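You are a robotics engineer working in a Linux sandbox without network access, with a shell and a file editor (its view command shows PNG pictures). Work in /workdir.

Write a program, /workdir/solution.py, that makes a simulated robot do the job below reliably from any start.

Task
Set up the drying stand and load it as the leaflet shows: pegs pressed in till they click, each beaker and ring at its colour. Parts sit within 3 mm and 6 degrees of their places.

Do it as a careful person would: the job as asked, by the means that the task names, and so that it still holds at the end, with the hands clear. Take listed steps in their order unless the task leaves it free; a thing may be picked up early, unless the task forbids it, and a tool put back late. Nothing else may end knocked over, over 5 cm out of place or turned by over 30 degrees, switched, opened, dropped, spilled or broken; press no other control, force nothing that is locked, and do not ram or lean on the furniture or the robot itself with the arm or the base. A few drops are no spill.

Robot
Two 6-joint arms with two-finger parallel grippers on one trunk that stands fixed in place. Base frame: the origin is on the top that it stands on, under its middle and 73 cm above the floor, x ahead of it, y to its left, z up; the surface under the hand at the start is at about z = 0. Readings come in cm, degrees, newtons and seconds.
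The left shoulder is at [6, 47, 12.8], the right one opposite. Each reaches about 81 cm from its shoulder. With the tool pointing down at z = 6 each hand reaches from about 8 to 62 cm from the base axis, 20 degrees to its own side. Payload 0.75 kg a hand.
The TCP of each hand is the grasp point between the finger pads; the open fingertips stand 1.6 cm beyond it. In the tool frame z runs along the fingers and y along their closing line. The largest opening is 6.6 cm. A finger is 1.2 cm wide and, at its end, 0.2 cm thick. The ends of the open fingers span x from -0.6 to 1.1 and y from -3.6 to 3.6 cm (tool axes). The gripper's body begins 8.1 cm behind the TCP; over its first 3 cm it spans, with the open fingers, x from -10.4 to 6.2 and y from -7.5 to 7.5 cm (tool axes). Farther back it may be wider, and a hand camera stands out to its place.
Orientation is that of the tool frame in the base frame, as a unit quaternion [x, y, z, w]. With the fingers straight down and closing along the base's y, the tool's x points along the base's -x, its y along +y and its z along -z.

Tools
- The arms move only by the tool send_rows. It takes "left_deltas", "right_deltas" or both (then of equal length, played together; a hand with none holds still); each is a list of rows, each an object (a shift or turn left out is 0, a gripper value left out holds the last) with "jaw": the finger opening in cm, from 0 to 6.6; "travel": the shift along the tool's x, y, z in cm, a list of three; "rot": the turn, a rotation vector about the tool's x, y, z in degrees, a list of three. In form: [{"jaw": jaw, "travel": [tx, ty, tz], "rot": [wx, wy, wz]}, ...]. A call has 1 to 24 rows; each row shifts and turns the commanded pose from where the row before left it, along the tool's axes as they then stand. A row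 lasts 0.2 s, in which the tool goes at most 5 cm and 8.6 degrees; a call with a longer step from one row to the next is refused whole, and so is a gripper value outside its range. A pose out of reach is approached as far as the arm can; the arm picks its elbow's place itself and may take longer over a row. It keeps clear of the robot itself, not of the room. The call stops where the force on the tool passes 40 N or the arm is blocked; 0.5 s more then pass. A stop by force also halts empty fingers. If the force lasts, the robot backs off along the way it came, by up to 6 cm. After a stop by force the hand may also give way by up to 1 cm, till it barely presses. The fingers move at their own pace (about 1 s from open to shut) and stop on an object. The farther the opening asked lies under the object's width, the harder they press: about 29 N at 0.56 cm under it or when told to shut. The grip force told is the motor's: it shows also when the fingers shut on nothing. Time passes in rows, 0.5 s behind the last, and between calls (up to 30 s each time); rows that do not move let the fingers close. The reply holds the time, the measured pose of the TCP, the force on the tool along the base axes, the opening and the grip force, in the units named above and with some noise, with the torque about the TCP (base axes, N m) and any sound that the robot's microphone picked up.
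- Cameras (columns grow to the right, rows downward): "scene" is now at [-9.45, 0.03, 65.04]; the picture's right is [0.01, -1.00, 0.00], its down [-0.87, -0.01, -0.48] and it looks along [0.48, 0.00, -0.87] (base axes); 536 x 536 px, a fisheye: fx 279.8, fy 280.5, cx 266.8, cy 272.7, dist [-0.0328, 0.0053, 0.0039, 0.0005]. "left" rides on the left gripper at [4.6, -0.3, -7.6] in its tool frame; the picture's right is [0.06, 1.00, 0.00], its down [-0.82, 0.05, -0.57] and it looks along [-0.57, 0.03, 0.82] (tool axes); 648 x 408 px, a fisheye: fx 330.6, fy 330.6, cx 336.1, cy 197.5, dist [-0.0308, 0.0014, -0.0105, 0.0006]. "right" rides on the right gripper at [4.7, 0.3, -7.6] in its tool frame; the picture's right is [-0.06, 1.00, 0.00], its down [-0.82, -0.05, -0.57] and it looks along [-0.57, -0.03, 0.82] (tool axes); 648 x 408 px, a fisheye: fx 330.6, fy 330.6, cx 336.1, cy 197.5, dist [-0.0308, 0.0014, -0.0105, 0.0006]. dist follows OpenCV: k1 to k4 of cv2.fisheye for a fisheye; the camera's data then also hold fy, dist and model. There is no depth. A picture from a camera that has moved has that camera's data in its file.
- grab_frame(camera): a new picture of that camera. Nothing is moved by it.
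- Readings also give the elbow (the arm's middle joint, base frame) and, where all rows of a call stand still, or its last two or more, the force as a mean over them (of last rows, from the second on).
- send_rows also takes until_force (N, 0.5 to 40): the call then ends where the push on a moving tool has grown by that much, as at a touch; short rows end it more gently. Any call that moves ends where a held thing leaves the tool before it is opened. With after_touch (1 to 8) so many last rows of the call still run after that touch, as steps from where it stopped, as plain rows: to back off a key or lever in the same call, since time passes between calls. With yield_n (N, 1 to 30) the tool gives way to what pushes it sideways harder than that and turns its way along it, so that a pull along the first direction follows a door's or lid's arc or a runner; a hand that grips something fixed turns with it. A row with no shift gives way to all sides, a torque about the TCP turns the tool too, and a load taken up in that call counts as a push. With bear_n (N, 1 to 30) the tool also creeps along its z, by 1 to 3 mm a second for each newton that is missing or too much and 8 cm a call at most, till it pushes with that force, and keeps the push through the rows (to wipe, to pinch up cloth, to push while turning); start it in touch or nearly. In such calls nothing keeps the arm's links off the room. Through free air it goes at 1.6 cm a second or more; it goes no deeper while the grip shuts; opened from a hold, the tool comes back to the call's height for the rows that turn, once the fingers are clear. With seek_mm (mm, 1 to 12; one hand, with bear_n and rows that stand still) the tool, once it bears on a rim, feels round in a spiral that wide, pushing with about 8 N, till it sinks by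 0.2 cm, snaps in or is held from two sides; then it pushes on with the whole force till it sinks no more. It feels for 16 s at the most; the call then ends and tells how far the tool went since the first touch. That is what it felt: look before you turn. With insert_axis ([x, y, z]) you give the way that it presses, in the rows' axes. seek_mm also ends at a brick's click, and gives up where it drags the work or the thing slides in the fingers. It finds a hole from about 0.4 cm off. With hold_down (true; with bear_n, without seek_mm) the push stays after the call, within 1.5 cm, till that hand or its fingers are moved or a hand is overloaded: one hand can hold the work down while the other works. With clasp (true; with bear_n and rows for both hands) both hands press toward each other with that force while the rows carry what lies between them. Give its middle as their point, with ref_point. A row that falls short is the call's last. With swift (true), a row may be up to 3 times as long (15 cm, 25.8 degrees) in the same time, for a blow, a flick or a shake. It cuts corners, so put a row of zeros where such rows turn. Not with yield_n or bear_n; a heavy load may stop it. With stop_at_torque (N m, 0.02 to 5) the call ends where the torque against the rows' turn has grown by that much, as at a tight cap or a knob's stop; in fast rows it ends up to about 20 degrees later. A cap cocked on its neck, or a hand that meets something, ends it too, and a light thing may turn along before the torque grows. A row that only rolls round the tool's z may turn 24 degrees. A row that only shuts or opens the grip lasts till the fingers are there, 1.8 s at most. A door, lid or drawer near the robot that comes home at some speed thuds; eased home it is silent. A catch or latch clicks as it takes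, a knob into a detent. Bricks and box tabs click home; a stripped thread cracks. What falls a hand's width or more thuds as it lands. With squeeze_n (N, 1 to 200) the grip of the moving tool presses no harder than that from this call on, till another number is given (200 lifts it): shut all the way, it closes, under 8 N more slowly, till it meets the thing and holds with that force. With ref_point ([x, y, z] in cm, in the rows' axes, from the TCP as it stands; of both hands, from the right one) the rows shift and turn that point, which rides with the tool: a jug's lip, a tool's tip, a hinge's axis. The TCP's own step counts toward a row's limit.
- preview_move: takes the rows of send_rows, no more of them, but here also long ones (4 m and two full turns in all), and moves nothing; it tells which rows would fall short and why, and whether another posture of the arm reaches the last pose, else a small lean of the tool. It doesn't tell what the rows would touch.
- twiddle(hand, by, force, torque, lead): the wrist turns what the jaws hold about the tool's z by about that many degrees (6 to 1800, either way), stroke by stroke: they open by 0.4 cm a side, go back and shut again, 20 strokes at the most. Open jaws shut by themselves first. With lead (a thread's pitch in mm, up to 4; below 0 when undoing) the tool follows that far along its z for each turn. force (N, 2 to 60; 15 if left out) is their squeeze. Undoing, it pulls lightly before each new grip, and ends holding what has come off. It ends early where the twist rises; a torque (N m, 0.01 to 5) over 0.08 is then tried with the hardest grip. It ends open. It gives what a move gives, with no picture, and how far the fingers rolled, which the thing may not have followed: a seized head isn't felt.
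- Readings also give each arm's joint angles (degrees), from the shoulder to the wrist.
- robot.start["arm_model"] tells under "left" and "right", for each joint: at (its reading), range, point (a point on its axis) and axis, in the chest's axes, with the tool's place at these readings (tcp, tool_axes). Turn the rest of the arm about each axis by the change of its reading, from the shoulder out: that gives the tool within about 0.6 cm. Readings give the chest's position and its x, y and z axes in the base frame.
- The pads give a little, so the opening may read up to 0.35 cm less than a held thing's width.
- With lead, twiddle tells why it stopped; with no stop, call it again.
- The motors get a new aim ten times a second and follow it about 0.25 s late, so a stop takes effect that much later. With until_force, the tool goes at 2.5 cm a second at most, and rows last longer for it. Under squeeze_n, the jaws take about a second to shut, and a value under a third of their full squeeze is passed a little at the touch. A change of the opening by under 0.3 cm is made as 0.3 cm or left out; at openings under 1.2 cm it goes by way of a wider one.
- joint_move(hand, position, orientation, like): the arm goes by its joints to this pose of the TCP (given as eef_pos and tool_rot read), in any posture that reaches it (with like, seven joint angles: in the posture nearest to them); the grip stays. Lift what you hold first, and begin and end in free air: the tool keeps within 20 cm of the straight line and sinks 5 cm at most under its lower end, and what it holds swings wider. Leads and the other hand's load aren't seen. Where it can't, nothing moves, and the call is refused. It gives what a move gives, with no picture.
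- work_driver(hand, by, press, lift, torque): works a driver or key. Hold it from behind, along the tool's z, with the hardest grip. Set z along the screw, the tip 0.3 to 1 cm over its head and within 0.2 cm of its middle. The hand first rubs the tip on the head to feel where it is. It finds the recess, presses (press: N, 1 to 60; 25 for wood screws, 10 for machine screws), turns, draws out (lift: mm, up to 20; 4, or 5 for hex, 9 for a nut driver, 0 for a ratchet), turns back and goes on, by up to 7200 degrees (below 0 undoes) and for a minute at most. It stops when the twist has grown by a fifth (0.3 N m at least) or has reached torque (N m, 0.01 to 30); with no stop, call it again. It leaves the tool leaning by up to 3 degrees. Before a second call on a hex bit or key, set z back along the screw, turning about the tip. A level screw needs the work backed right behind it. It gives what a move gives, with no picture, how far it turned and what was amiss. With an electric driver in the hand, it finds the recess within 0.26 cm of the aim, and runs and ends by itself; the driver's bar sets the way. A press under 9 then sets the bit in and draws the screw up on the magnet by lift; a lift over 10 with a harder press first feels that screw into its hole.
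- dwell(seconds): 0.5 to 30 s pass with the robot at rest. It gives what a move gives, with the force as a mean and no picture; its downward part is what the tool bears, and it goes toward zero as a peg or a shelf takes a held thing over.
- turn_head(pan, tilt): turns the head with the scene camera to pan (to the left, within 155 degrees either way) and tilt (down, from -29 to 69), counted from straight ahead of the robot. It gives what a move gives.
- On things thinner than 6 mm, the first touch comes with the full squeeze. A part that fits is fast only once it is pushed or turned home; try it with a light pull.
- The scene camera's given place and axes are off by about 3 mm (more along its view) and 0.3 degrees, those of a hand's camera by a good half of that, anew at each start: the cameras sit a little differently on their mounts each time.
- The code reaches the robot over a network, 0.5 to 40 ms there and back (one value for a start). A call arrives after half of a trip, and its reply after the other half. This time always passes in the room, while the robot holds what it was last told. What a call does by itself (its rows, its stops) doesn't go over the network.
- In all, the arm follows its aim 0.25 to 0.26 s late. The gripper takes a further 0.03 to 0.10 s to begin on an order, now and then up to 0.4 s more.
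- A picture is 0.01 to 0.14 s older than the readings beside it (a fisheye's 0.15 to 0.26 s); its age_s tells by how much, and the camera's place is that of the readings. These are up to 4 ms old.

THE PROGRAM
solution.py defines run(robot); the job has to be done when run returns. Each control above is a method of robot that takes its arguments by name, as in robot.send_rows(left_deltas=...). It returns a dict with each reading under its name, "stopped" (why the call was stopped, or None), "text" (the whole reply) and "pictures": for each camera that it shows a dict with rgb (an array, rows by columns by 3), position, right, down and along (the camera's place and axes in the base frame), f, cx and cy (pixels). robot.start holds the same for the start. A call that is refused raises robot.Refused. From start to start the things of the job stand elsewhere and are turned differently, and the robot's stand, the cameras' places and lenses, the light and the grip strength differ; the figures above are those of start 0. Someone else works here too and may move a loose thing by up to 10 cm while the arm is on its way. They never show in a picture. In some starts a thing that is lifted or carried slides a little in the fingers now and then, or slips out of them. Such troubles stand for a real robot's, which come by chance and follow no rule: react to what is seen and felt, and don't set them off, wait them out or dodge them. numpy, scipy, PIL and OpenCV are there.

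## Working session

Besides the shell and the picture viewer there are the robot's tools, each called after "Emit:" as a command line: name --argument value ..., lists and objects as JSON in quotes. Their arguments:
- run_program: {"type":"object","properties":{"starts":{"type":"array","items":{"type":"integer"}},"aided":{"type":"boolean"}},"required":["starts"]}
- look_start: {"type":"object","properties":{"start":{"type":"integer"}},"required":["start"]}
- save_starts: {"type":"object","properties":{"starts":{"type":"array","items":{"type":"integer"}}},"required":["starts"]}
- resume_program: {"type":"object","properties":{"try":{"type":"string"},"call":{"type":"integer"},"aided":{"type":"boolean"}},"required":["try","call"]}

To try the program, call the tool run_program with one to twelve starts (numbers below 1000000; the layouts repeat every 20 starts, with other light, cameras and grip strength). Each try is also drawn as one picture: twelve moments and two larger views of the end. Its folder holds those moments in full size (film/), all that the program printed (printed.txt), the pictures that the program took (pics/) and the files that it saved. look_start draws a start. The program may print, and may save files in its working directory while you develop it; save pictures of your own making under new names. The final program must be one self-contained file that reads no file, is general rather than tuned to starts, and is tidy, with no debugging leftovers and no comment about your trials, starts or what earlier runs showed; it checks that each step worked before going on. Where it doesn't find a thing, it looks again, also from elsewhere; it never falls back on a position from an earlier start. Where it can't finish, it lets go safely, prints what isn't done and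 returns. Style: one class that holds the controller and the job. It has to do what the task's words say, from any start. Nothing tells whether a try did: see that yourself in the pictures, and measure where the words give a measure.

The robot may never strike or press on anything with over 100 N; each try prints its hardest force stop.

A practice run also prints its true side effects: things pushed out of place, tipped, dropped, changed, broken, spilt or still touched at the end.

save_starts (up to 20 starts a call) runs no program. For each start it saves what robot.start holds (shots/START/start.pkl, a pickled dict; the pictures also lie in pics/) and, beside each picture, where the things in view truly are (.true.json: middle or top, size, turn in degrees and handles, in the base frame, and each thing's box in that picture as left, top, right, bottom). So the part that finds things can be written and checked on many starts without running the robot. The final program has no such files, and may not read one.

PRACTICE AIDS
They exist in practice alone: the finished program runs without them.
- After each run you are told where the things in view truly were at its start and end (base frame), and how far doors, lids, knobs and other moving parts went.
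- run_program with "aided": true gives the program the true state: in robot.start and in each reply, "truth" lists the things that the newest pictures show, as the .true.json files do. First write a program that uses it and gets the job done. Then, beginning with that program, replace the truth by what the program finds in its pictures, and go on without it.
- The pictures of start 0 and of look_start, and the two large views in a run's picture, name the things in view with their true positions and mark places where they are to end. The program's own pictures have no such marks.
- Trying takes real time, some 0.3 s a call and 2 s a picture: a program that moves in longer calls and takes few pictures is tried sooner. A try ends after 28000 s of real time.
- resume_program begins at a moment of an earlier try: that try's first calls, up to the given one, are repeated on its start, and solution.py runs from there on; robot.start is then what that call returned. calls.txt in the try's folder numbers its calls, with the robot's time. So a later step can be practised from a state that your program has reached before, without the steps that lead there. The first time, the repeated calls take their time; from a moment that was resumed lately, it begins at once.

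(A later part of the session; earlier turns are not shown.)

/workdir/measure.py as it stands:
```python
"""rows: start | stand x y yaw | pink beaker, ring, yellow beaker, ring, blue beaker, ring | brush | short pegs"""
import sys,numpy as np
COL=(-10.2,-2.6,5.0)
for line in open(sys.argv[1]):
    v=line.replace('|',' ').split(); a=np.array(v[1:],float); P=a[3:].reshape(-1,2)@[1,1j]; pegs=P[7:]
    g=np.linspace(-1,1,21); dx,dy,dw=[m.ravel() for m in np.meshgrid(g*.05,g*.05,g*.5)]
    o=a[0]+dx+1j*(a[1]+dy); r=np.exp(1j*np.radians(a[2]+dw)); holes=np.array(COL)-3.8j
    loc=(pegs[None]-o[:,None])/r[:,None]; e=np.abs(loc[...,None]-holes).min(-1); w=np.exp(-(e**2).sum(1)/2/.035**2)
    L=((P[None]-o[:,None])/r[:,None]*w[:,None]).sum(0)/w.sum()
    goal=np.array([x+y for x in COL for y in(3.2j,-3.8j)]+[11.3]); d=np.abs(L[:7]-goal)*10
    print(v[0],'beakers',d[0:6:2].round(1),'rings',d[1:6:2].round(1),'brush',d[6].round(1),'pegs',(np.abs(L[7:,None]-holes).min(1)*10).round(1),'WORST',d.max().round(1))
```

Emit:
run_program --starts '[2210,2311,2412,2513,2614,2715,2816,2917,3018,3119]'

```text
start 2210: the program ran to its end; ended at 744 s after 632 calls; force stops 0; side effects: none; picture: runs/027_start2210/film.png
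truly, at the start (base frame, cm): stone drying stand base middle [38.0, 0.5, 2.7], turned 85.0 degrees; pink beaker middle [37.1, 22.5, 4.6], turned -93.0 degrees; pink beaker ring middle [29.1, 30.6, 1.5], turned -93.0 degrees; yellow beaker middle [38.0, 37.7, 4.6], turned -93.0 degrees; yellow beaker ring middle [28.7, 23.4, 1.5], turned -93.0 degrees; blue beaker middle [37.5, 30.1, 4.6], turned -93.0 degrees; blue beaker ring middle [29.6, 37.8, 1.5], turned -93.0 degrees; small green brush middle [27.0, -28.5, 6.8], turned -90.0 degrees; long drying peg middle [40.0, -22.0, 4.8], turned -90.0 degrees; short drying peg middle [34.0, -22.0, 3.6], turned -90.0 degrees; long drying peg middle [40.0, -28.5, 4.8], turned -90.0 degrees; short drying peg middle [34.0, -28.5, 3.6], turned -90.0 degrees; long drying peg middle [40.0, -35.0, 4.8], turned -90.0 degrees; short drying peg middle [34.0, -35.0, 3.6], turned -90.0 degrees; teal peg tray middle [34.0, -28.5, 1.7], turned -90.0 degrees; white beaker tray middle [33.3, 30.3, 0.7], turned -93.0 degrees
truly, at the end (base frame, cm): stone drying stand base middle [38.0, 0.5, 2.7], turned 85.0 degrees; pink beaker middle [34.1, -9.4, 5.9], turned 101.0 degrees; pink beaker ring middle [41.0, -9.8, 2.8], turned -98.0 degrees; yellow beaker middle [34.5, -1.9, 5.9], turned -128.0 degrees; yellow beaker ring middle [41.6, -2.3, 2.8], turned -38.0 degrees; blue beaker middle [35.2, 5.7, 5.9], turned -117.0 degrees; blue beaker ring middle [42.3, 5.1, 2.8], turned -177.0 degrees; small green brush middle [39.0, 11.8, 8.1], turned 106.0 degrees; short drying peg middle [42.2, 5.2, 3.7], turned 149.0 degrees; short drying peg middle [41.0, -10.0, 3.7], turned -86.0 degrees; short drying peg middle [41.6, -2.4, 3.7], turned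 -25.0 degrees; white beaker tray middle [33.3, 30.3, 0.7], turned -93.0 degrees; teal peg tray middle [33.6, -28.7, 1.7], turned -90.0 degrees; yellow t-shirt middle [38.3, 53.5, 1.1], its own corners (two of the hem, then the upper outer ends) [[49.3, 56.3, 1.3], [49.2, 48.7, 0.8], [41.3, 46.9, 0.9], [41.3, 59.8, 1.1]], the middle of its top edge [49.5, 54.0, 0.9], 28% lying open
Setback: the long peg did not go into its place
Setback: the short peg did not go into its place
Setback: the pink ring was not where it had been
The drying stand is set up and loaded.

start 2311: the program ran to its end; ended at 563 s after 519 calls; force stops 0; side effects: none; picture: runs/027_start2311/film.png
truly, at the start (base frame, cm): stone drying stand base middle [31.7, -3.3, 2.7], turned -171.0 degrees; pink beaker middle [37.3, 19.0, 4.6], turned -96.0 degrees; pink beaker ring middle [29.7, 27.4, 1.5], turned -96.0 degrees; yellow beaker middle [38.9, 34.1, 4.6], turned -96.0 degrees; yellow beaker ring middle [29.0, 20.3, 1.5], turned -96.0 degrees; blue beaker middle [38.1, 26.6, 4.6], turned -96.0 degrees; blue beaker ring middle [30.5, 34.6, 1.5], turned -96.0 degrees; small green brush middle [25.3, -29.1, 6.8], turned -85.0 degrees; long drying peg middle [37.7, -21.5, 4.8], turned -85.0 degrees; short drying peg middle [31.7, -22.0, 3.6], turned -85.0 degrees; long drying peg middle [38.2, -28.0, 4.8], turned -85.0 degrees; short drying peg middle [32.2, -28.5, 3.6], turned -85.0 degrees; long drying peg middle [38.8, -34.5, 4.8], turned -85.0 degrees; short drying peg middle [32.8, -35.0, 3.6], turned -85.0 degrees; teal peg tray middle [32.2, -28.5, 1.7], turned -85.0 degrees; white beaker tray middle [33.9, 27.0, 0.7], turned -96.0 degrees
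truly, at the end (base frame, cm): stone drying stand base middle [31.7, -3.3, 2.7], turned -171.0 degrees; pink beaker middle [42.1, -4.8, 5.9], turned -47.0 degrees; pink beaker ring middle [41.2, 1.9, 2.8], turned -97.0 degrees; yellow beaker middle [34.7, -5.9, 5.9], turned -178.0 degrees; yellow beaker ring middle [33.6, 0.9, 2.8], turned -66.0 degrees; blue beaker middle [27.3, -7.2, 5.9], turned -108.0 degrees; blue beaker ring middle [26.1, -0.3, 2.8], turned -116.0 degrees; small green brush middle [20.5, -5.2, 8.1], turned -40.0 degrees; short drying peg middle [33.6, 0.9, 3.7], turned -71.0 degrees; short drying peg middle [26.1, -0.4, 3.7], turned -49.0 degrees; short drying peg middle [41.1, 2.1, 3.7], turned -30.0 degrees; teal peg tray middle [31.5, -28.9, 1.7], turned -85.0 degrees; white beaker tray middle [33.9, 27.0, 0.7], turned -96.0 degrees; yellow t-shirt middle [38.3, 53.5, 1.1], its own corners (two of the hem, then the upper outer ends) [[49.3, 56.3, 1.3], [49.2, 48.7, 0.8], [41.3, 46.9, 0.9], [41.3, 59.8, 1.1]], the middle of its top edge [49.5, 54.0, 0.9], 28% lying open
The drying stand is set up and loaded.

start 2412: the program ran to its end; ended at 588 s after 537 calls; force stops 0; side effects: none; picture: runs/027_start2412/film.png
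truly, at the start (base frame, cm): stone drying stand base middle [27.6, 0.9, 2.7], turned -159.0 degrees; pink beaker middle [37.5, 20.6, 4.6], turned -90.0 degrees; pink beaker ring middle [29.1, 28.2, 1.5], turned -90.0 degrees; yellow beaker middle [37.6, 35.8, 4.6], turned -90.0 degrees; yellow beaker ring middle [29.1, 21.0, 1.5], turned -90.0 degrees; blue beaker middle [37.5, 28.2, 4.6], turned -90.0 degrees; blue beaker ring middle [29.2, 35.4, 1.5], turned -90.0 degrees; small green brush middle [26.2, -26.9, 6.8], turned -90.0 degrees; long drying peg middle [39.3, -20.4, 4.8], turned -90.0 degrees; short drying peg middle [33.3, -20.4, 3.6], turned -90.0 degrees; long drying peg middle [39.2, -26.9, 4.8], turned -90.0 degrees; short drying peg middle [33.2, -26.9, 3.6], turned -90.0 degrees; long drying peg middle [39.2, -33.4, 4.8], turned -90.0 degrees; short drying peg middle [33.2, -33.4, 3.6], turned -90.0 degrees; white beaker tray middle [33.3, 28.2, 0.7], turned -90.0 degrees; teal peg tray middle [33.2, -26.9, 1.7], turned -90.0 degrees
truly, at the end (base frame, cm): stone drying stand base middle [27.6, 0.9, 2.7], turned -159.0 degrees; pink beaker middle [38.4, 1.5, 5.9], turned -88.0 degrees; pink beaker ring middle [35.9, 8.0, 2.8], turned -98.0 degrees; yellow beaker middle [31.1, -1.1, 5.9], turned -109.0 degrees; yellow beaker ring middle [28.7, 5.5, 2.8], turned -78.0 degrees; blue beaker middle [24.1, -3.9, 5.9], turned -116.0 degrees; blue beaker ring middle [21.6, 2.8, 2.8], turned -111.0 degrees; small green brush middle [17.1, -3.0, 8.1], turned 72.0 degrees; short drying peg middle [28.7, 5.4, 3.7], turned -36.0 degrees; short drying peg middle [21.6, 2.7, 3.7], turned -62.0 degrees; short drying peg middle [35.8, 8.1, 3.7], turned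 -96.0 degrees; teal peg tray middle [32.3, -27.6, 1.7], turned -90.0 degrees; white beaker tray middle [33.3, 28.2, 0.7], turned -90.0 degrees; yellow t-shirt middle [38.3, 53.5, 1.1], its own corners (two of the hem, then the upper outer ends) [[49.3, 56.3, 1.3], [49.2, 48.7, 0.8], [41.3, 46.9, 0.9], [41.3, 59.8, 1.1]], the middle of its top edge [49.5, 54.0, 0.9], 28% lying open
Setback: the short peg did not go into its place
The drying stand is set up and loaded.

start 2513: the program ran to its end; ended at 604 s after 547 calls; force stops 0; side effects: none; picture: runs/027_start2513/film.png
truly, at the start (base frame, cm): stone drying stand base middle [28.8, -2.6, 2.7], turned -161.0 degrees; pink beaker middle [38.3, 20.6, 4.6], turned -86.0 degrees; pink beaker ring middle [29.4, 27.5, 1.5], turned -86.0 degrees; yellow beaker middle [37.2, 35.7, 4.6], turned -86.0 degrees; yellow beaker ring middle [29.9, 20.4, 1.5], turned -86.0 degrees; blue beaker middle [37.8, 28.2, 4.6], turned -86.0 degrees; blue beaker ring middle [28.9, 34.7, 1.5], turned -86.0 degrees; small green brush middle [27.0, -28.5, 6.8], turned -90.0 degrees; long drying peg middle [40.0, -22.0, 4.8], turned -90.0 degrees; short drying peg middle [34.0, -22.0, 3.6], turned -90.0 degrees; long drying peg middle [40.0, -28.5, 4.8], turned -90.0 degrees; short drying peg middle [34.0, -28.5, 3.6], turned -90.0 degrees; long drying peg middle [40.0, -35.0, 4.8], turned -90.0 degrees; short drying peg middle [34.0, -35.0, 3.6], turned -90.0 degrees; white beaker tray middle [33.6, 27.9, 0.7], turned -86.0 degrees; teal peg tray middle [34.0, -28.5, 1.7], turned -90.0 degrees
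truly, at the end (base frame, cm): stone drying stand base middle [28.9, -2.6, 2.7], turned -161.0 degrees; pink beaker middle [39.6, -2.5, 5.9], turned -138.0 degrees; pink beaker ring middle [37.4, 4.2, 2.8], turned -86.0 degrees; yellow beaker middle [32.3, -4.8, 5.9], turned -167.0 degrees; yellow beaker ring middle [30.1, 1.7, 2.8], turned -67.0 degrees; blue beaker middle [25.2, -7.2, 5.9], turned -108.0 degrees; blue beaker ring middle [22.9, -0.5, 2.8], turned -107.0 degrees; small green brush middle [18.1, -6.3, 8.1], turned 169.0 degrees; short drying peg middle [37.3, 4.2, 3.7], turned -96.0 degrees; short drying peg middle [22.9, -0.7, 3.7], turned -51.0 degrees; short drying peg middle [30.1, 1.8, 3.7], turned -33.0 degrees; white beaker tray middle [33.6, 27.9, 0.7], turned -86.0 degrees; teal peg tray middle [33.5, -28.8, 1.7], turned -90.0 degrees; yellow t-shirt middle [38.3, 53.5, 1.1], its own corners (two of the hem, then the upper outer ends) [[49.3, 56.3, 1.3], [49.2, 48.7, 0.8], [41.3, 46.9, 0.9], [41.3, 59.8, 1.1]], the middle of its top edge [49.5, 54.0, 0.9], 28% lying open
The drying stand is set up and loaded.

start 2614: the program ran to its end; ended at 666 s after 578 calls; force stops 0; side effects: none; picture: runs/027_start2614/film.png
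truly, at the start (base frame, cm): stone drying stand base middle [26.1, 2.3, 2.7], turned 30.0 degrees; pink beaker middle [37.2, 21.9, 4.6], turned -90.0 degrees; pink beaker ring middle [28.8, 29.5, 1.5], turned -90.0 degrees; yellow beaker middle [37.2, 37.1, 4.6], turned -90.0 degrees; yellow beaker ring middle [28.8, 22.3, 1.5], turned -90.0 degrees; blue beaker middle [37.2, 29.5, 4.6], turned -90.0 degrees; blue beaker ring middle [28.8, 36.7, 1.5], turned -90.0 degrees; small green brush middle [26.1, -28.4, 6.8], turned -93.0 degrees; long drying peg middle [39.4, -22.6, 4.8], turned -93.0 degrees; short drying peg middle [33.4, -22.3, 3.6], turned -93.0 degrees; long drying peg middle [39.0, -29.1, 4.8], turned -93.0 degrees; short drying peg middle [33.1, -28.7, 3.6], turned -93.0 degrees; long drying peg middle [38.7, -35.6, 4.8], turned -93.0 degrees; short drying peg middle [32.7, -35.2, 3.6], turned -93.0 degrees; teal peg tray middle [33.1, -28.7, 1.7], turned -93.0 degrees; drying stand leaflet middle [60.2, -10.8, 13.3], turned -81.0 degrees
truly, at the end (base frame, cm): stone drying stand base middle [26.1, 2.3, 2.7], turned 30.0 degrees; pink beaker middle [15.7, 0.1, 5.9], turned -120.0 degrees; pink beaker ring middle [19.2, -6.1, 2.8], turned -130.0 degrees; yellow beaker middle [22.3, 3.8, 5.9], turned -161.0 degrees; yellow beaker ring middle [25.9, -2.3, 2.8], turned -70.0 degrees; blue beaker middle [28.9, 7.7, 5.9], turned -160.0 degrees; blue beaker ring middle [32.4, 1.5, 2.8], turned -120.0 degrees; small green brush middle [35.9, 7.8, 8.1], turned 90.0 degrees; short drying peg middle [32.4, 1.5, 3.7], turned -77.0 degrees; short drying peg middle [25.7, -2.3, 3.7], turned -47.0 degrees; short drying peg middle [19.2, -6.1, 3.7],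 turned -33.0 degrees; white beaker tray middle [33.0, 29.5, 0.7], turned -90.0 degrees; teal peg tray middle [32.4, -29.1, 1.7], turned -93.0 degrees; yellow t-shirt middle [38.3, 53.5, 1.1], its own corners (two of the hem, then the upper outer ends) [[49.3, 56.3, 1.3], [49.2, 48.7, 0.8], [41.3, 46.9, 0.9], [41.3, 59.8, 1.1]], the middle of its top edge [49.5, 54.0, 0.9], 28% lying open
Setback: the short peg did not go into its place
The drying stand is set up and loaded.

start 2715: the program ran to its end; ended at 621 s after 559 calls; force stops 0; side effects: none; picture: runs/027_start2715/film.png
truly, at the start (base frame, cm): stone drying stand base middle [33.0, -0.4, 2.7], turned -156.0 degrees; pink beaker middle [39.0, 20.5, 4.6], turned -86.0 degrees; pink beaker ring middle [30.1, 27.5, 1.5], turned -86.0 degrees; yellow beaker middle [38.0, 35.7, 4.6], turned -86.0 degrees; yellow beaker ring middle [30.6, 20.3, 1.5], turned -86.0 degrees; blue beaker middle [38.5, 28.1, 4.6], turned -86.0 degrees; blue beaker ring middle [29.6, 34.7, 1.5], turned -86.0 degrees; small green brush middle [25.9, -27.2, 6.8], turned -90.0 degrees; long drying peg middle [38.9, -20.8, 4.8], turned -90.0 degrees; short drying peg middle [32.9, -20.7, 3.6], turned -90.0 degrees; long drying peg middle [38.9, -27.3, 4.8], turned -90.0 degrees; short drying peg middle [32.9, -27.2, 3.6], turned -90.0 degrees; long drying peg middle [38.8, -33.8, 4.8], turned -90.0 degrees; short drying peg middle [32.8, -33.7, 3.6], turned -90.0 degrees; teal peg tray middle [32.9, -27.2, 1.7], turned -90.0 degrees; white beaker tray middle [34.3, 27.8, 0.7], turned -86.0 degrees
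truly, at the end (base frame, cm): stone drying stand base middle [33.0, -0.4, 2.7], turned -156.0 degrees; pink beaker middle [43.6, 1.0, 5.9], turned -130.0 degrees; pink beaker ring middle [40.6, 7.3, 2.8], turned -122.0 degrees; yellow beaker middle [36.6, -2.3, 5.9], turned -163.0 degrees; yellow beaker ring middle [33.8, 4.0, 2.8], turned -102.0 degrees; blue beaker middle [29.7, -5.2, 5.9], turned -59.0 degrees; blue beaker ring middle [26.8, 1.0, 2.8], turned -111.0 degrees; small green brush middle [22.7, -5.1, 8.1], turned 75.0 degrees; short drying peg middle [40.7, 7.3, 3.7], turned 59.0 degrees; short drying peg middle [26.9, 1.1, 3.7], turned -67.0 degrees; short drying peg middle [33.8, 4.2, 3.7], turned -16.0 degrees; teal peg tray middle [32.5, -27.5, 1.7], turned -90.0 degrees; white beaker tray middle [34.3, 27.8, 0.7], turned -86.0 degrees; yellow t-shirt middle [38.3, 53.5, 1.1], its own corners (two of the hem, then the upper outer ends) [[49.3, 56.3, 1.3], [49.2, 48.7, 0.8], [41.3, 46.9, 0.9], [41.2, 59.8, 1.1]], the middle of its top edge [49.5, 54.0, 0.9], 28% lying open
Setback: the short peg did not go into its place
Setback: the blue beaker has shifted
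The drying stand is set up and loaded.

start 2816: the program ran to its end; ended at 581 s after 509 calls; force stops 0; side effects: none; picture: runs/027_start2816/film.png
truly, at the start (base frame, cm): stone drying stand base middle [30.8, -3.4, 2.7], turned -6.0 degrees; pink beaker middle [38.8, 20.6, 4.6], turned -85.0 degrees; pink beaker ring middle [29.8, 27.5, 1.5], turned -85.0 degrees; yellow beaker middle [37.6, 35.8, 4.6], turned -85.0 degrees; yellow beaker ring middle [30.4, 20.3, 1.5], turned -85.0 degrees; blue beaker middle [38.2, 28.2, 4.6], turned -85.0 degrees; blue beaker ring middle [29.2, 34.7, 1.5], turned -85.0 degrees; small green brush middle [26.3, -26.6, 6.8], turned -86.0 degrees; long drying peg middle [38.7, -19.1, 4.8], turned -86.0 degrees; short drying peg middle [32.8, -19.6, 3.6], turned -86.0 degrees; long drying peg middle [39.2, -25.6, 4.8], turned -86.0 degrees; short drying peg middle [33.3, -26.1, 3.6], turned -86.0 degrees; long drying peg middle [39.7, -32.1, 4.8], turned -86.0 degrees; short drying peg middle [33.8, -32.6, 3.6], turned -86.0 degrees; white beaker tray middle [34.0, 27.9, 0.7], turned -85.0 degrees; teal peg tray middle [33.3, -26.1, 1.7], turned -86.0 degrees
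truly, at the end (base frame, cm): stone drying stand base middle [30.8, -3.4, 2.7], turned -6.0 degrees; pink beaker middle [21.1, 0.8, 5.9], turned -123.0 degrees; pink beaker ring middle [20.3, -6.1, 2.8], turned -132.0 degrees; yellow beaker middle [28.6, 0.0, 5.9], turned -102.0 degrees; yellow beaker ring middle [27.8, -6.9, 2.8], turned -112.0 degrees; blue beaker middle [36.1, -0.8, 5.9], turned -101.0 degrees; blue beaker ring middle [35.4, -7.7, 2.8], turned -151.0 degrees; small green brush middle [42.1, -4.7, 8.1], turned 55.0 degrees; short drying peg middle [20.3, -6.0, 3.7], turned -67.0 degrees; short drying peg middle [35.3, -7.7, 3.7], turned -65.0 degrees; short drying peg middle [27.8, -6.9, 3.7], turned -38.0 degrees; teal peg tray middle [32.6, -26.7, 1.7], turned -85.0 degrees; white beaker tray middle [34.0, 27.9, 0.7], turned -85.0 degrees; yellow t-shirt middle [38.3, 53.5, 1.1], its own corners (two of the hem, then the upper outer ends) [[49.3, 56.3, 1.3], [49.2, 48.7, 0.8], [41.3, 46.9, 0.9], [41.3, 59.8, 1.1]], the middle of its top edge [49.5, 54.0, 0.9], 28% lying open
The drying stand is set up and loaded.

start 2917: the program ran to its end; ended at 659 s after 610 calls; force stops 1, the hardest at 40 N; side effects: none; picture: runs/027_start2917/film.png
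truly, at the start (base frame, cm): stone drying stand base middle [29.3, 3.2, 2.7], turned -27.0 degrees; pink beaker middle [37.2, 21.9, 4.6], turned -90.0 degrees; pink beaker ring middle [28.8, 29.5, 1.5], turned -90.0 degrees; yellow beaker middle [37.2, 37.1, 4.6], turned -90.0 degrees; yellow beaker ring middle [28.8, 22.3, 1.5], turned -90.0 degrees; blue beaker middle [37.2, 29.5, 4.6], turned -90.0 degrees; blue beaker ring middle [28.8, 36.7, 1.5], turned -90.0 degrees; small green brush middle [26.9, -26.9, 6.8], turned -89.0 degrees; long drying peg middle [39.8, -20.2, 4.8], turned -89.0 degrees; short drying peg middle [33.8, -20.3, 3.6], turned -89.0 degrees; long drying peg middle [39.9, -26.7, 4.8], turned -89.0 degrees; short drying peg middle [33.9, -26.8, 3.6], turned -89.0 degrees; long drying peg middle [40.0, -33.2, 4.8], turned -89.0 degrees; short drying peg middle [34.0, -33.3, 3.6], turned -89.0 degrees; white beaker tray middle [33.0, 29.5, 0.7], turned -90.0 degrees; teal peg tray middle [33.9, -26.8, 1.7], turned -89.0 degrees
truly, at the end (base frame, cm): stone drying stand base middle [29.3, 3.2, 2.7], turned -27.0 degrees; pink beaker middle [21.5, 10.6, 5.9], turned -114.0 degrees; pink beaker ring middle [18.5, 4.4, 2.8], turned -26.0 degrees; yellow beaker middle [28.3, 7.2, 5.9], turned -139.0 degrees; yellow beaker ring middle [25.3, 0.9, 2.8], turned -7.0 degrees; blue beaker middle [35.2, 3.9, 5.9], turned -123.0 degrees; blue beaker ring middle [32.0, -2.5, 2.8], turned -33.0 degrees; small green brush middle [39.4, -1.8, 8.1], turned 127.0 degrees; short drying peg middle [18.5, 4.4, 3.7], turned -54.0 degrees; short drying peg middle [32.0, -2.4, 3.7], turned -70.0 degrees; short drying peg middle [25.2, 1.0, 3.7], turned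 -30.0 degrees; white beaker tray middle [33.0, 29.5, 0.7], turned -90.0 degrees; teal peg tray middle [33.1, -27.3, 1.7], turned -89.0 degrees; yellow t-shirt middle [38.3, 53.5, 1.1], its own corners (two of the hem, then the upper outer ends) [[49.3, 56.3, 1.3], [49.2, 48.7, 0.8], [41.3, 46.9, 0.9], [41.3, 59.8, 1.1]], the middle of its top edge [49.5, 54.0, 0.9], 28% lying open
Setback: the short peg did not go into its place
Setback: the blue beaker was not where it had been
The drying stand is set up and loaded.

start 3018: the program ran to its end; ended at 589 s after 529 calls; force stops 0; side effects: none; picture: runs/027_start3018/film.png
truly, at the start (base frame, cm): stone drying stand base middle [27.7, 0.0, 2.7], turned -30.0 degrees; pink beaker middle [37.5, 19.7, 4.6], turned -90.0 degrees; pink beaker ring middle [29.1, 27.2, 1.5], turned -90.0 degrees; yellow beaker middle [37.4, 34.9, 4.6], turned -90.0 degrees; yellow beaker ring middle [29.1, 20.0, 1.5], turned -90.0 degrees; blue beaker middle [37.5, 27.3, 4.6], turned -90.0 degrees; blue beaker ring middle [29.0, 34.4, 1.5], turned -90.0 degrees; small green brush middle [25.4, -26.9, 6.8], turned -98.0 degrees; long drying peg middle [39.2, -22.4, 4.8], turned -98.0 degrees; short drying peg middle [33.3, -21.5, 3.6], turned -98.0 degrees; long drying peg middle [38.3, -28.8, 4.8], turned -98.0 degrees; short drying peg middle [32.4, -27.9, 3.6], turned -98.0 degrees; long drying peg middle [37.4, -35.2, 4.8], turned -98.0 degrees; short drying peg middle [31.4, -34.4, 3.6], turned -98.0 degrees; white beaker tray middle [33.3, 27.2, 0.7], turned -90.0 degrees; teal peg tray middle [32.4, -27.9, 1.7], turned -98.0 degrees
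truly, at the end (base frame, cm): stone drying stand base middle [27.7, 0.0, 2.7], turned -30.0 degrees; pink beaker middle [20.4, 7.8, 5.9], turned -111.0 degrees; pink beaker ring middle [17.0, 1.8, 2.8], turned -29.0 degrees; yellow beaker middle [27.1, 4.0, 5.9], turned -141.0 degrees; yellow beaker ring middle [23.5, -2.1, 2.8], turned -9.0 degrees; blue beaker middle [33.6, 0.5, 5.9], turned -108.0 degrees; blue beaker ring middle [30.0, -5.7, 2.8], turned -32.0 degrees; small green brush middle [37.5, -5.6, 8.1], turned 39.0 degrees; short drying peg middle [16.9, 1.7, 3.7], turned -66.0 degrees; short drying peg middle [30.2, -5.8, 3.7], turned -70.0 degrees; short drying peg middle [23.5, -2.1, 3.7], turned -32.0 degrees; teal peg tray middle [31.4, -28.7, 1.7], turned -99.0 degrees; white beaker tray middle [33.3, 27.2, 0.7], turned -90.0 degrees; yellow t-shirt middle [38.3, 53.5, 1.1], its own corners (two of the hem, then the upper outer ends) [[49.3, 56.3, 1.3], [49.2, 48.7, 0.8], [41.3, 46.9, 0.9], [41.3, 59.8, 1.1]], the middle of its top edge [49.5, 54.0, 0.9], 28% lying open
The drying stand is set up and loaded.

start 3119: the program ran to its end; ended at 653 s after 553 calls; force stops 0; side effects: none; picture: runs/027_start3119/film.png
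truly, at the start (base frame, cm): stone drying stand base middle [33.8, -1.1, 2.7], turned 24.0 degrees; pink beaker middle [38.4, 20.7, 4.6], turned -94.0 degrees; pink beaker ring middle [30.5, 28.8, 1.5], turned -94.0 degrees; yellow beaker middle [39.3, 35.9, 4.6], turned -94.0 degrees; yellow beaker ring middle [30.1, 21.6, 1.5], turned -94.0 degrees; blue beaker middle [38.9, 28.3, 4.6], turned -94.0 degrees; blue beaker ring middle [30.9, 36.0, 1.5], turned -94.0 degrees; small green brush middle [27.0, -28.5, 6.8], turned -90.0 degrees; long drying peg middle [40.0, -22.0, 4.8], turned -90.0 degrees; short drying peg middle [34.0, -22.0, 3.6], turned -90.0 degrees; long drying peg middle [40.0, -28.5, 4.8], turned -90.0 degrees; short drying peg middle [34.0, -28.5, 3.6], turned -90.0 degrees; long drying peg middle [40.0, -35.0, 4.8], turned -90.0 degrees; short drying peg middle [34.0, -35.0, 3.6], turned -90.0 degrees; white beaker tray middle [34.7, 28.6, 0.7], turned -94.0 degrees; teal peg tray middle [34.0, -28.5, 1.7], turned -90.0 degrees
truly, at the end (base frame, cm): stone drying stand base middle [33.8, -1.2, 2.7], turned 24.0 degrees; pink beaker middle [23.1, -2.4, 5.9], turned -120.0 degrees; pink beaker ring middle [26.1, -8.7, 2.8], turned -140.0 degrees; yellow beaker middle [30.0, 0.8, 5.9], turned -159.0 degrees; yellow beaker ring middle [33.0, -5.7, 2.8], turned -120.0 degrees; blue beaker middle [37.0, 3.8, 5.9], turned -79.0 degrees; blue beaker ring middle [39.8, -2.5, 2.8], turned -90.0 degrees; small green brush middle [44.1, 3.4, 8.1], turned 84.0 degrees; short drying peg middle [39.9, -2.6, 3.7], turned -51.0 degrees; short drying peg middle [26.0, -8.8, 3.7], turned -67.0 degrees; short drying peg middle [32.9, -5.7, 3.7],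 turned -49.0 degrees; teal peg tray middle [33.4, -28.9, 1.7], turned -90.0 degrees; white beaker tray middle [34.7, 28.6, 0.7], turned -94.0 degrees; yellow t-shirt middle [38.3, 53.5, 1.1], its own corners (two of the hem, then the upper outer ends) [[49.3, 56.3, 1.3], [49.2, 48.7, 0.8], [41.3, 46.9, 0.9], [41.3, 59.8, 1.1]], the middle of its top edge [49.5, 54.0, 0.9], 28% lying open
The drying stand is set up and loaded.
```

```bash
cd /workdir && cat > m027.txt <<'E'
2210 38.0 0.5 85 | 34.1 -9.4 41.0 -9.8 34.5 -1.9 41.6 -2.3 35.2 5.7 42.3 5.1 | 39.0 11.8 | 42.2 5.2 41.0 -10.0 41.6 -2.4
2311 31.7 -3.3 -171 | 42.1 -4.8 41.2 1.9 34.7 -5.9 33.6 0.9 27.3 -7.2 26.1 -0.3 | 20.5 -5.2 | 33.6 0.9 26.1 -0.4 41.1 2.1
2412 27.6 0.9 -159 | 38.4 1.5 35.9 8.0 31.1 -1.1 28.7 5.5 24.1 -3.9 21.6 2.8 | 17.1 -3.0 | 28.7 5.4 21.6 2.7 35.8 8.1
2513 28.9 -2.6 -161 | 39.6 -2.5 37.4 4.2 32.3 -4.8 30.1 1.7 25.2 -7.2 22.9 -0.5 | 18.1 -6.3 | 37.3 4.2 22.9 -0.7 30.1 1.8
2614 26.1 2.3 30 | 15.7 0.1 19.2 -6.1 22.3 3.8 25.9 -2.3 28.9 7.7 32.4 1.5 | 35.9 7.8 | 32.4 1.5 25.7 -2.3 19.2 -6.1
2715 33.0 -0.4 -156 | 43.6 1.0 40.6 7.3 36.6 -2.3 33.8 4.0 29.7 -5.2 26.8 1.0 | 22.7 -5.1 | 40.7 7.3 26.9 1.1 33.8 4.2
2816 30.8 -3.4 -6 | 21.1 0.8 20.3 -6.1 28.6 0.0 27.8 -6.9 36.1 -0.8 35.4 -7.7 | 42.1 -4.7 | 20.3 -6.0 35.3 -7.7 27.8 -6.9
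2917 29.3 3.2 -27 | 21.5 10.6 18.5 4.4 28.3 7.2 25.3 0.9 35.2 3.9 32.0 -2.5 | 39.4 -1.8 | 18.5 4.4 32.0 -2.4 25.2 1.0
3018 27.7 0.0 -30 | 20.4 7.8 17.0 1.8 27.1 4.0 23.5 -2.1 33.6 0.5 30.0 -5.7 | 37.5 -5.6 | 16.9 1.7 30.2 -5.8 23.5 -2.1
3119 33.8 -1.2 24 | 23.1 -2.4 26.1 -8.7 30.0 0.8 33.0 -5.7 37.0 3.8 39.8 -2.5 | 44.1 3.4 | 39.9 -2.6 26.0 -8.8 32.9 -5.7
E
python3 measure.py m027.txt; ls runs/027_start2210 runs/027_start2210/film | head -30
for d in runs/027_start*; do echo $d $(grep -ci "click" $d/calls.txt) $(grep -ci "thud" $d/calls.txt) $(grep -ci "left the\|leaves\|slip" $d/calls.txt); done; head -5 runs/027_start2917/calls.txt; grep -n -i "force\b.*40\|40 N" runs/027_start2917/calls.txt | cut -c1-300 | head
```

```text
2210 beakers [0.9 1.4 0.5] rings [1.8 1.  1.2] brush 0.8 pegs [0.3 0.3 0. ] WORST 1.8
2311 beakers [1.5 1.5 0.9] rings [2.3 0.4 0.7] brush 0.5 pegs [0.4 0.3 0.1] WORST 2.3
2412 beakers [1.2 1.  0.6] rings [1.4 1.  1. ] brush 1.1 pegs [0.  0.1 0. ] WORST 1.4
2513 beakers [1.3 0.7 0.9] rings [1.1 0.9 1.6] brush 0.8 pegs [0.4 0.5 0.1] WORST 1.6
2614 beakers [1.3 0.5 1.5] rings [0.2 1.4 0.5] brush 1.3 pegs [0.5 0.6 0.2] WORST 1.5
2715 beakers [0.9 1.1 1.4] rings [1.3 1.7 0.9] brush 1.1 pegs [0.3 0.5 0.3] WORST 1.7
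2816 beakers [1.5 0.9 0.5] rings [0.9 0.3 0.5] brush 0.9 pegs [0.6 0.5 0.3] WORST 1.5
2917 beakers [1.3 1.1 0.8] rings [0.5 1.1 0.8] brush 0.9 pegs [0.5 0.4 0.4] WORST 1.3
3018 beakers [0.2 1.1 2.2] rings [1.2 0.6 1.8] brush 0.1 pegs [0.3 0.5 0.6] WORST 2.2
3119 beakers [0.5 1.5 0.5] rings [1.4 0.6 1.4] brush 0.2 pegs [0.2 0.1 0.4] WORST 1.5
runs/027_start2210:
calls.txt
film
film.png
pics
printed.txt
solution.py

runs/027_start2210/film:
00_0s.png
01_34s.png
02_62s.png
03_85s.png
04_120s.png
05_170s.png
06_243s.png
07_335s.png
08_465s.png
09_555s.png
10_653s.png
11_744s.png
runs/027_start2210 0 0 0
runs/027_start2311 0 0 0
runs/027_start2412 0 0 0
runs/027_start2513 0 0 0
runs/027_start2614 0 0 0
runs/027_start2715 0 0 0
runs/027_start2816 0 0 0
runs/027_start2917 0 0 0
runs/027_start3018 0 0 0
runs/027_start3119 0 0 0
1 1.3 s turn_head
2 1.3 s grab_frame
3 8.3 s send_rows
4 11.3 s send_rows
5 11.3 s grab_frame
```

```bash
cd /workdir && python3 - <<'E'
import glob
from PIL import Image, ImageDraw
ims=[]
for d in sorted(glob.glob('runs/027_start*')):
    f=sorted(glob.glob(d+'/film/*.png'))[-1]
    im=Image.open(f).convert('RGB'); 
    if not ims: print(im.size)
    ImageDraw.Draw(im).text((5,5),d[-4:],fill=(255,0,0))
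    ims.append(im)
w,h=ims[0].size
s=400/w
W,H=int(w*s),int(h*s)
M=Image.new('RGB',(W*4,H*3))
for i,im in enumerate(ims): M.paste(im.resize((W,H)),((i%4)*W,(i//4)*H))
M.save('m027_end.png'); print(M.size)
E
cat runs/027_start2917/printed.txt | head; awk '{print $4}' runs/027_start2917/calls.txt | sort | uniq -c; grep -v "^[0-9]* [0-9.]* s [a-z_]*$" runs/027_start2917/calls.txt | cut -c1-200 | head -40
```

```text
(640, 400)
(1600, 750)
Setback: the short peg did not go into its place
Setback: the blue beaker was not where it had been
The drying stand is set up and loaded.
    100 grab_frame
    509 send_rows
      1 turn_head
```

View /workdir/runs/027_start2917/film.png

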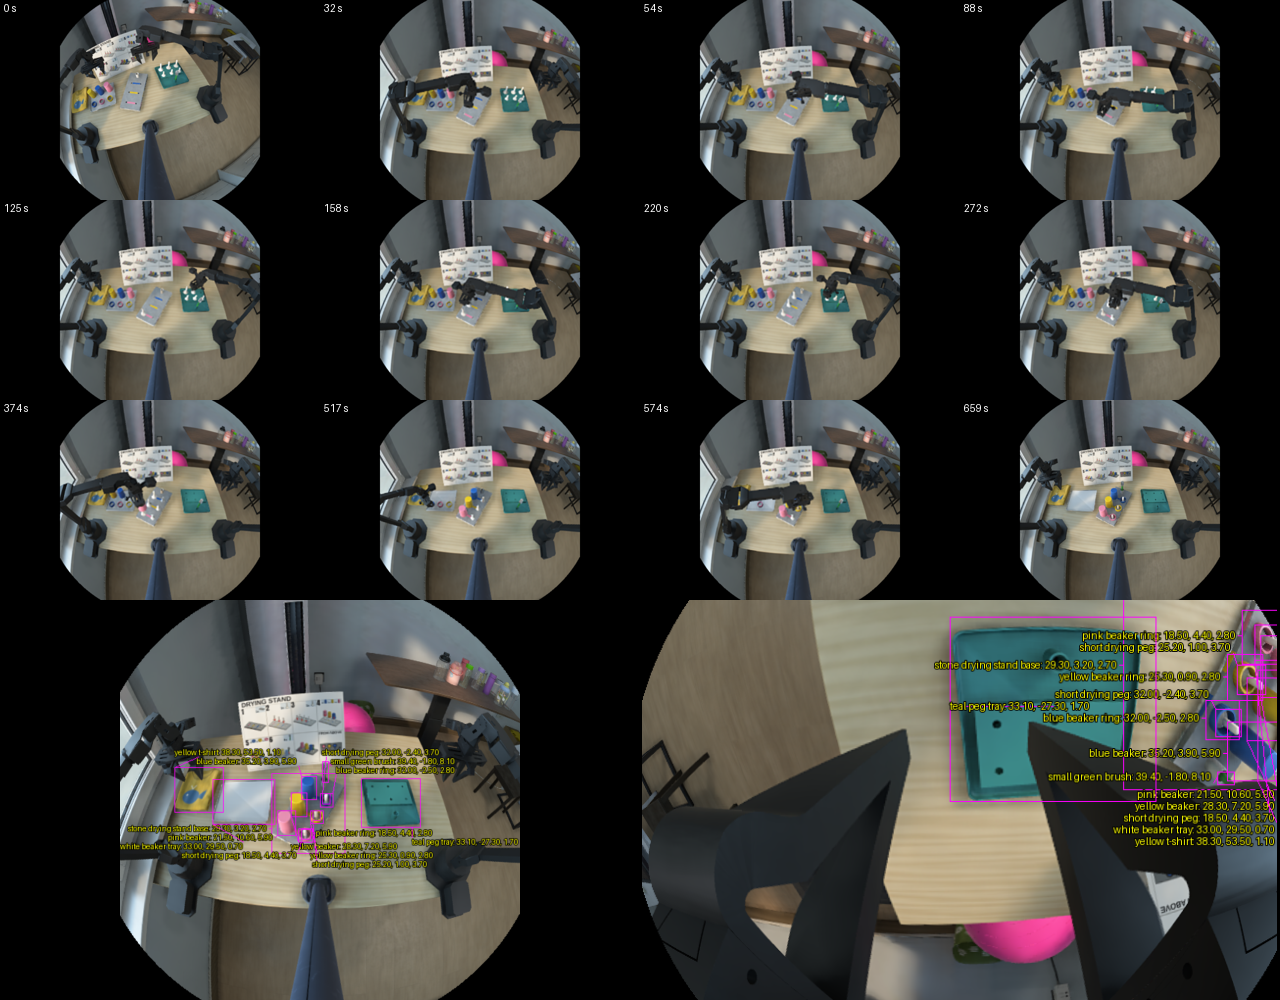

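```bash
cd /workdir && python3 - <<'E'
import glob
from PIL import Image, ImageDraw
ims=[]
for d in sorted(glob.glob('runs/027_start*')):
    f=sorted(glob.glob(d+'/pics/*scene.png'))[-1]
    im=Image.open(f).convert('RGB').crop((120,130,420,330)).resize((540,360),Image.LANCZOS)
    ImageDraw.Draw(im).text((5,5),d[-4:],fill=(255,0,0))
    ims.append(im)
M=Image.new('RGB',(540*3,360*4))
for i,im in enumerate(ims): M.paste(im,((i%3)*540,(i//3)*360))
M.save('m027_end.png'); print(M.size)
E
```

```text
(1620, 1440)
```

View /workdir/m027_end.png

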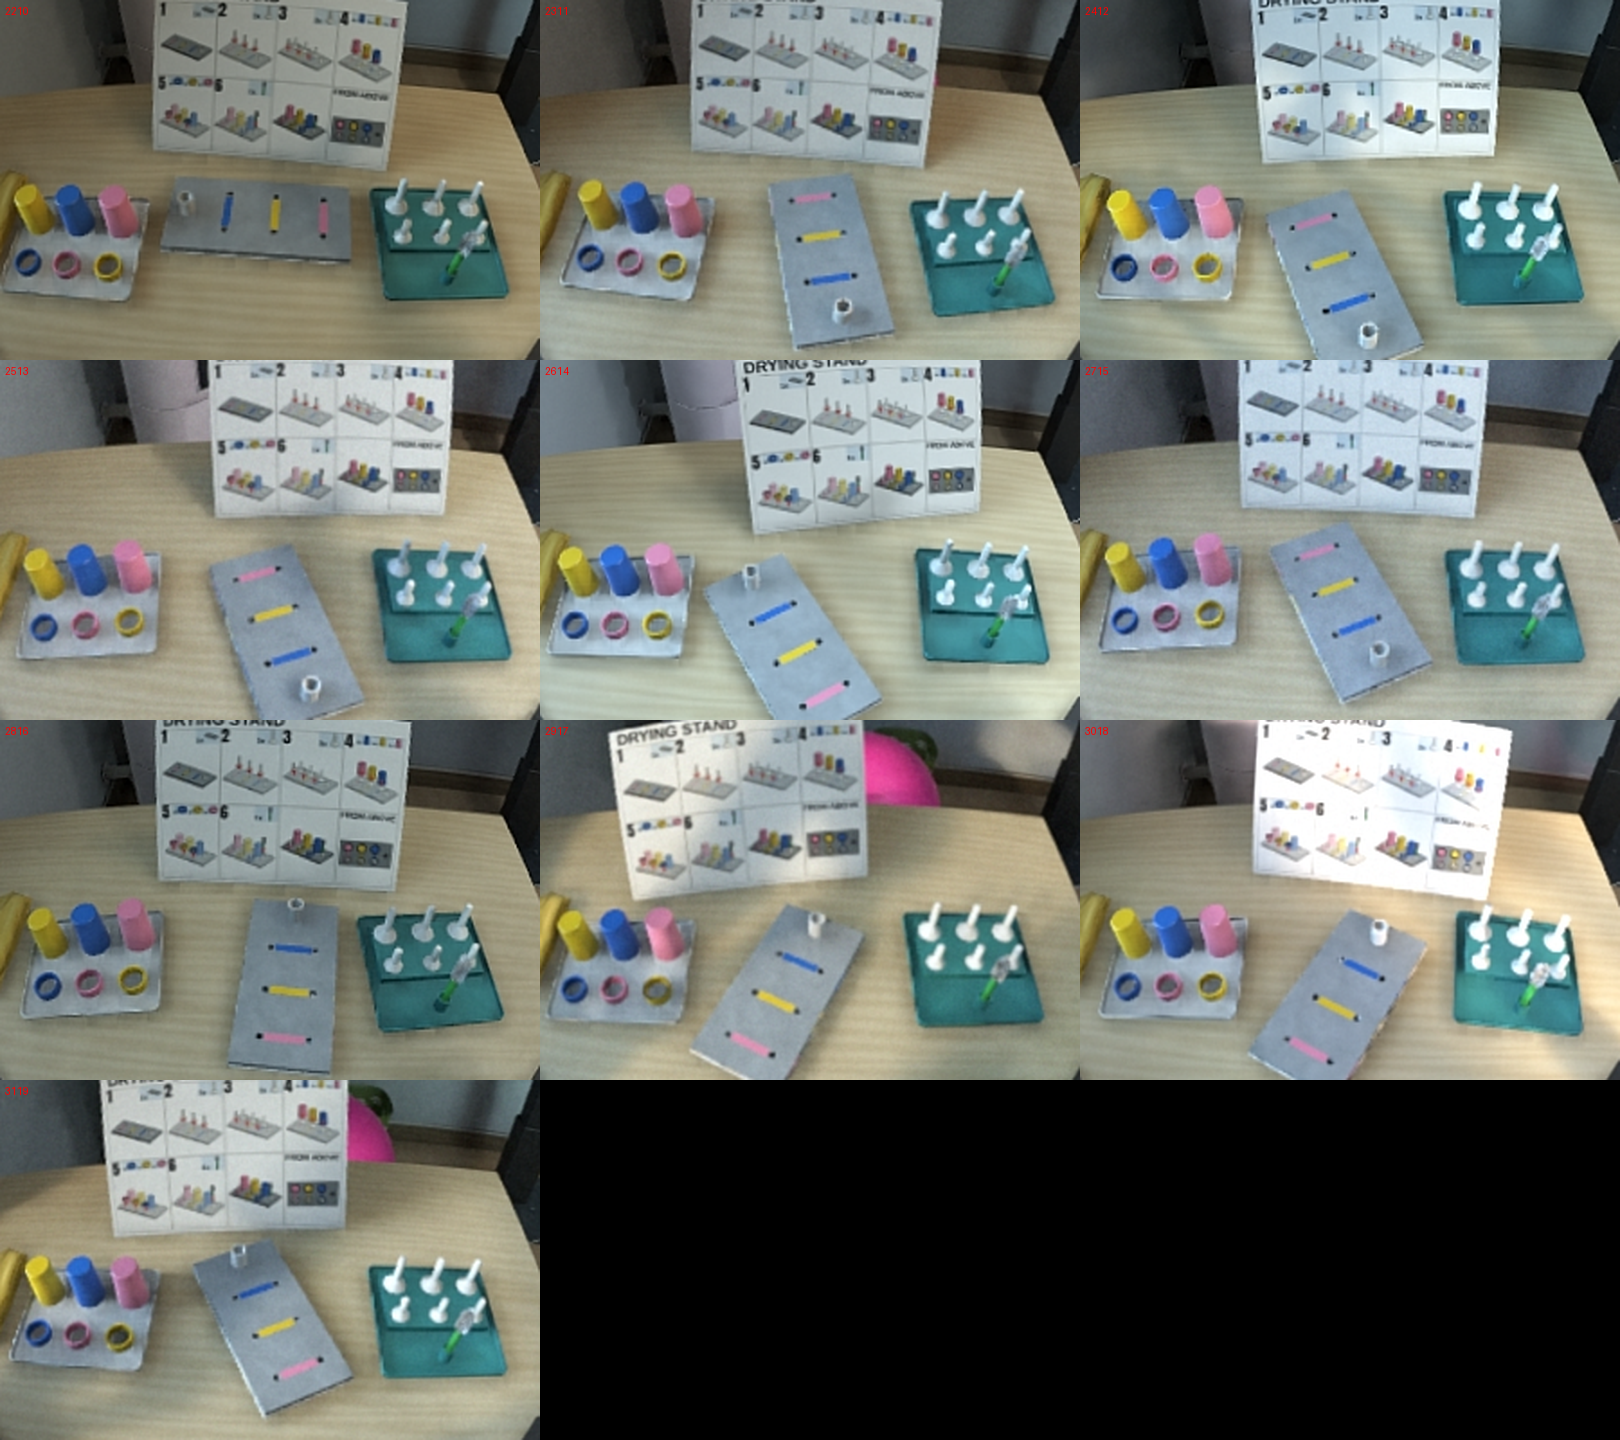

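```bash
cd /workdir && ls runs/027_start2917/pics | grep scene | tr '\n' ' '; ls runs/027_start2917/pics | wc -l; python3 - <<'E'
import glob
from PIL import Image, ImageDraw
ims=[]
for d in sorted(glob.glob('runs/027_start*')):
    f=sorted(glob.glob(d+'/film/*.png'))[-1]
    im=Image.open(f).convert('RGB').crop((205,130,435,270)).resize((530,322),Image.LANCZOS)
    ImageDraw.Draw(im).text((5,5),d[-4:]+' '+f.split('/')[-1],fill=(255,0,0))
    ims.append(im)
M=Image.new('RGB',(530*3,322*4))
for i,im in enumerate(ims): M.paste(im,((i%3)*530,(i//3)*322))
M.save('m027_end2.png'); print(M.size)
E
```

```text
000_scene.json 000_scene.png 002_scene.json 002_scene.png 026_scene.json 026_scene.png 048_scene.json 048_scene.png 206
(1590, 1288)
```

View /workdir/m027_end2.png

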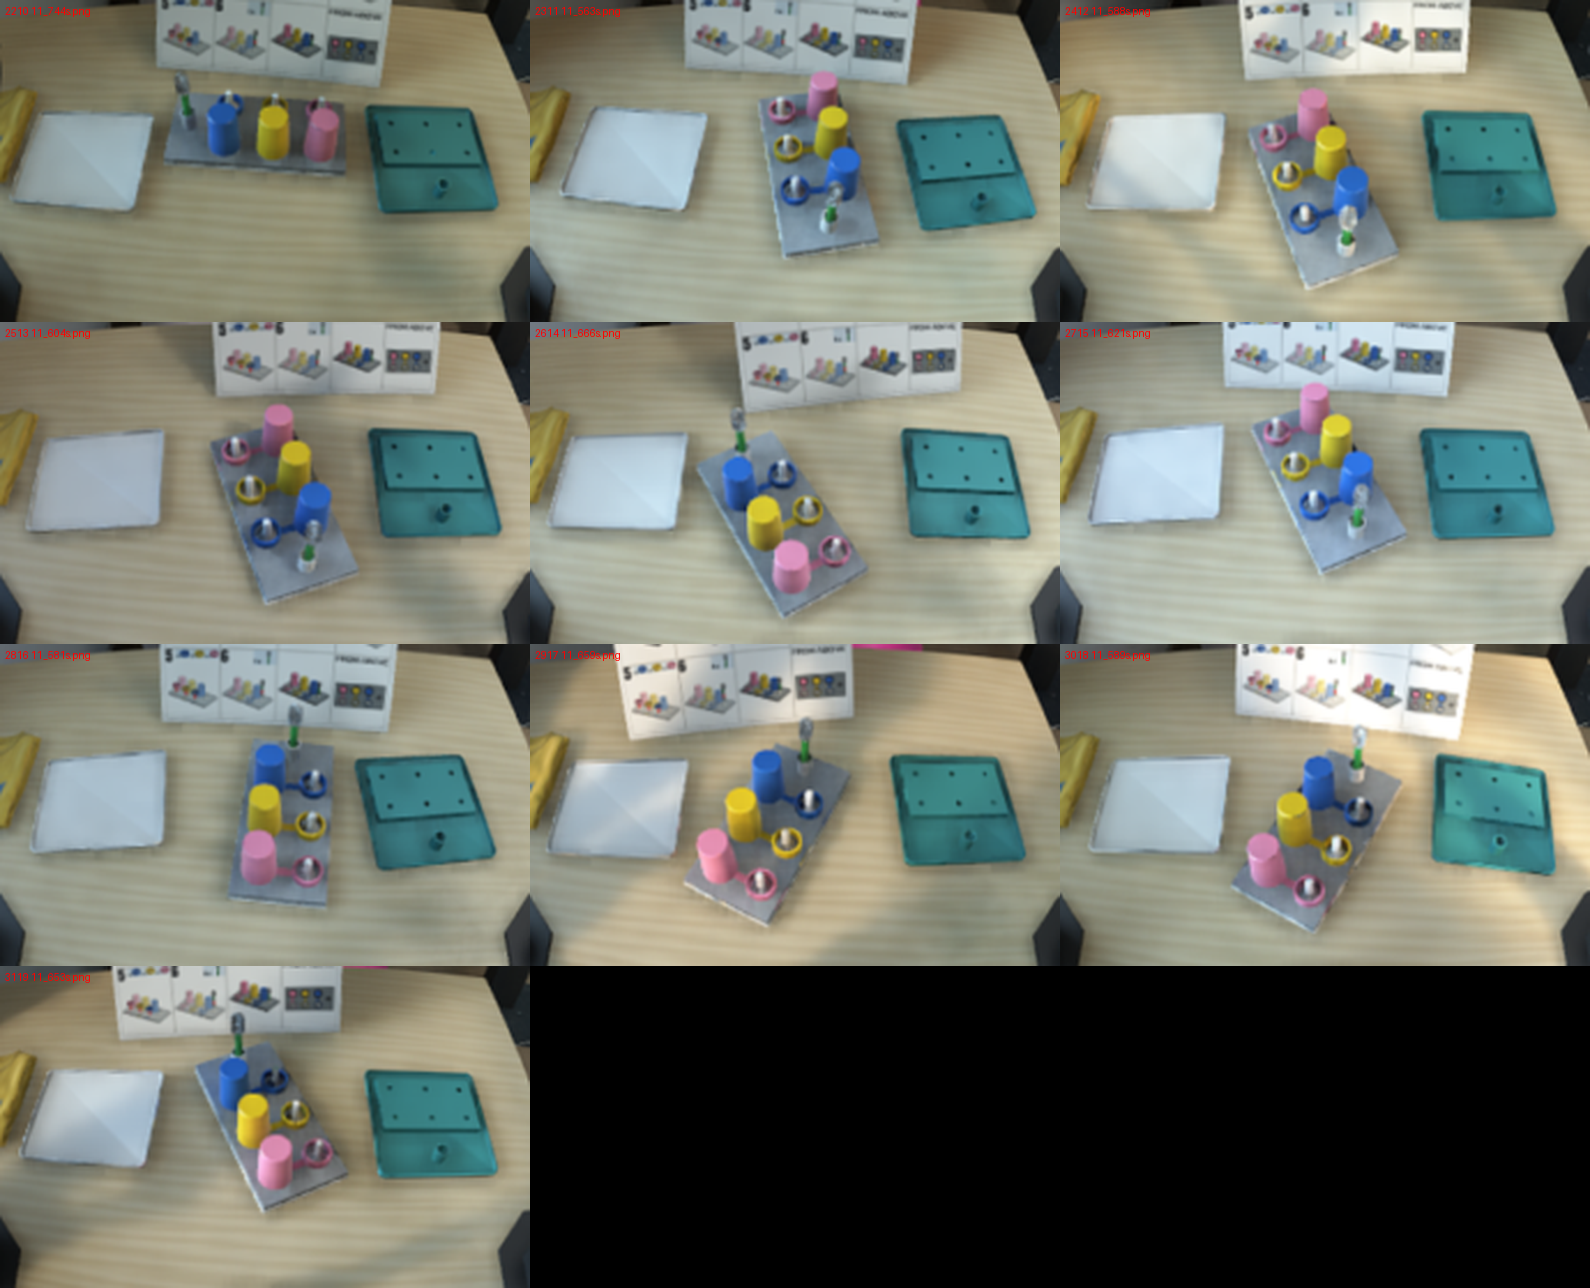

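```bash
cd /workdir && md5sum solution.py runs/025_start*/solution.py runs/027_start*/solution.py | cut -c1-32 | sort | uniq -c; cat runs/025_start*/printed.txt runs/027_start*/printed.txt | sort | uniq -c | sort -rn
```

```text
     21 1f2d3862b53f326c0e5e548e09b40747
     20 The drying stand is set up and loaded.
      8 Setback: the short peg did not go into its place
      3 Setback: the pink ring was not where it had been
      2 Setback: the blue beaker has shifted
      1 Setback: the yellow ring was not where it had been
      1 Setback: the long peg did not go into its place
      1 Setback: the fingers missed the pink ring
      1 Setback: the fingers met something beside the short peg
      1 Setback: the blue beaker was not where it had been
      1 Setback: stopped in row 8 (left hand): the held thing left the tool; the commanded pose is now the measured one
```

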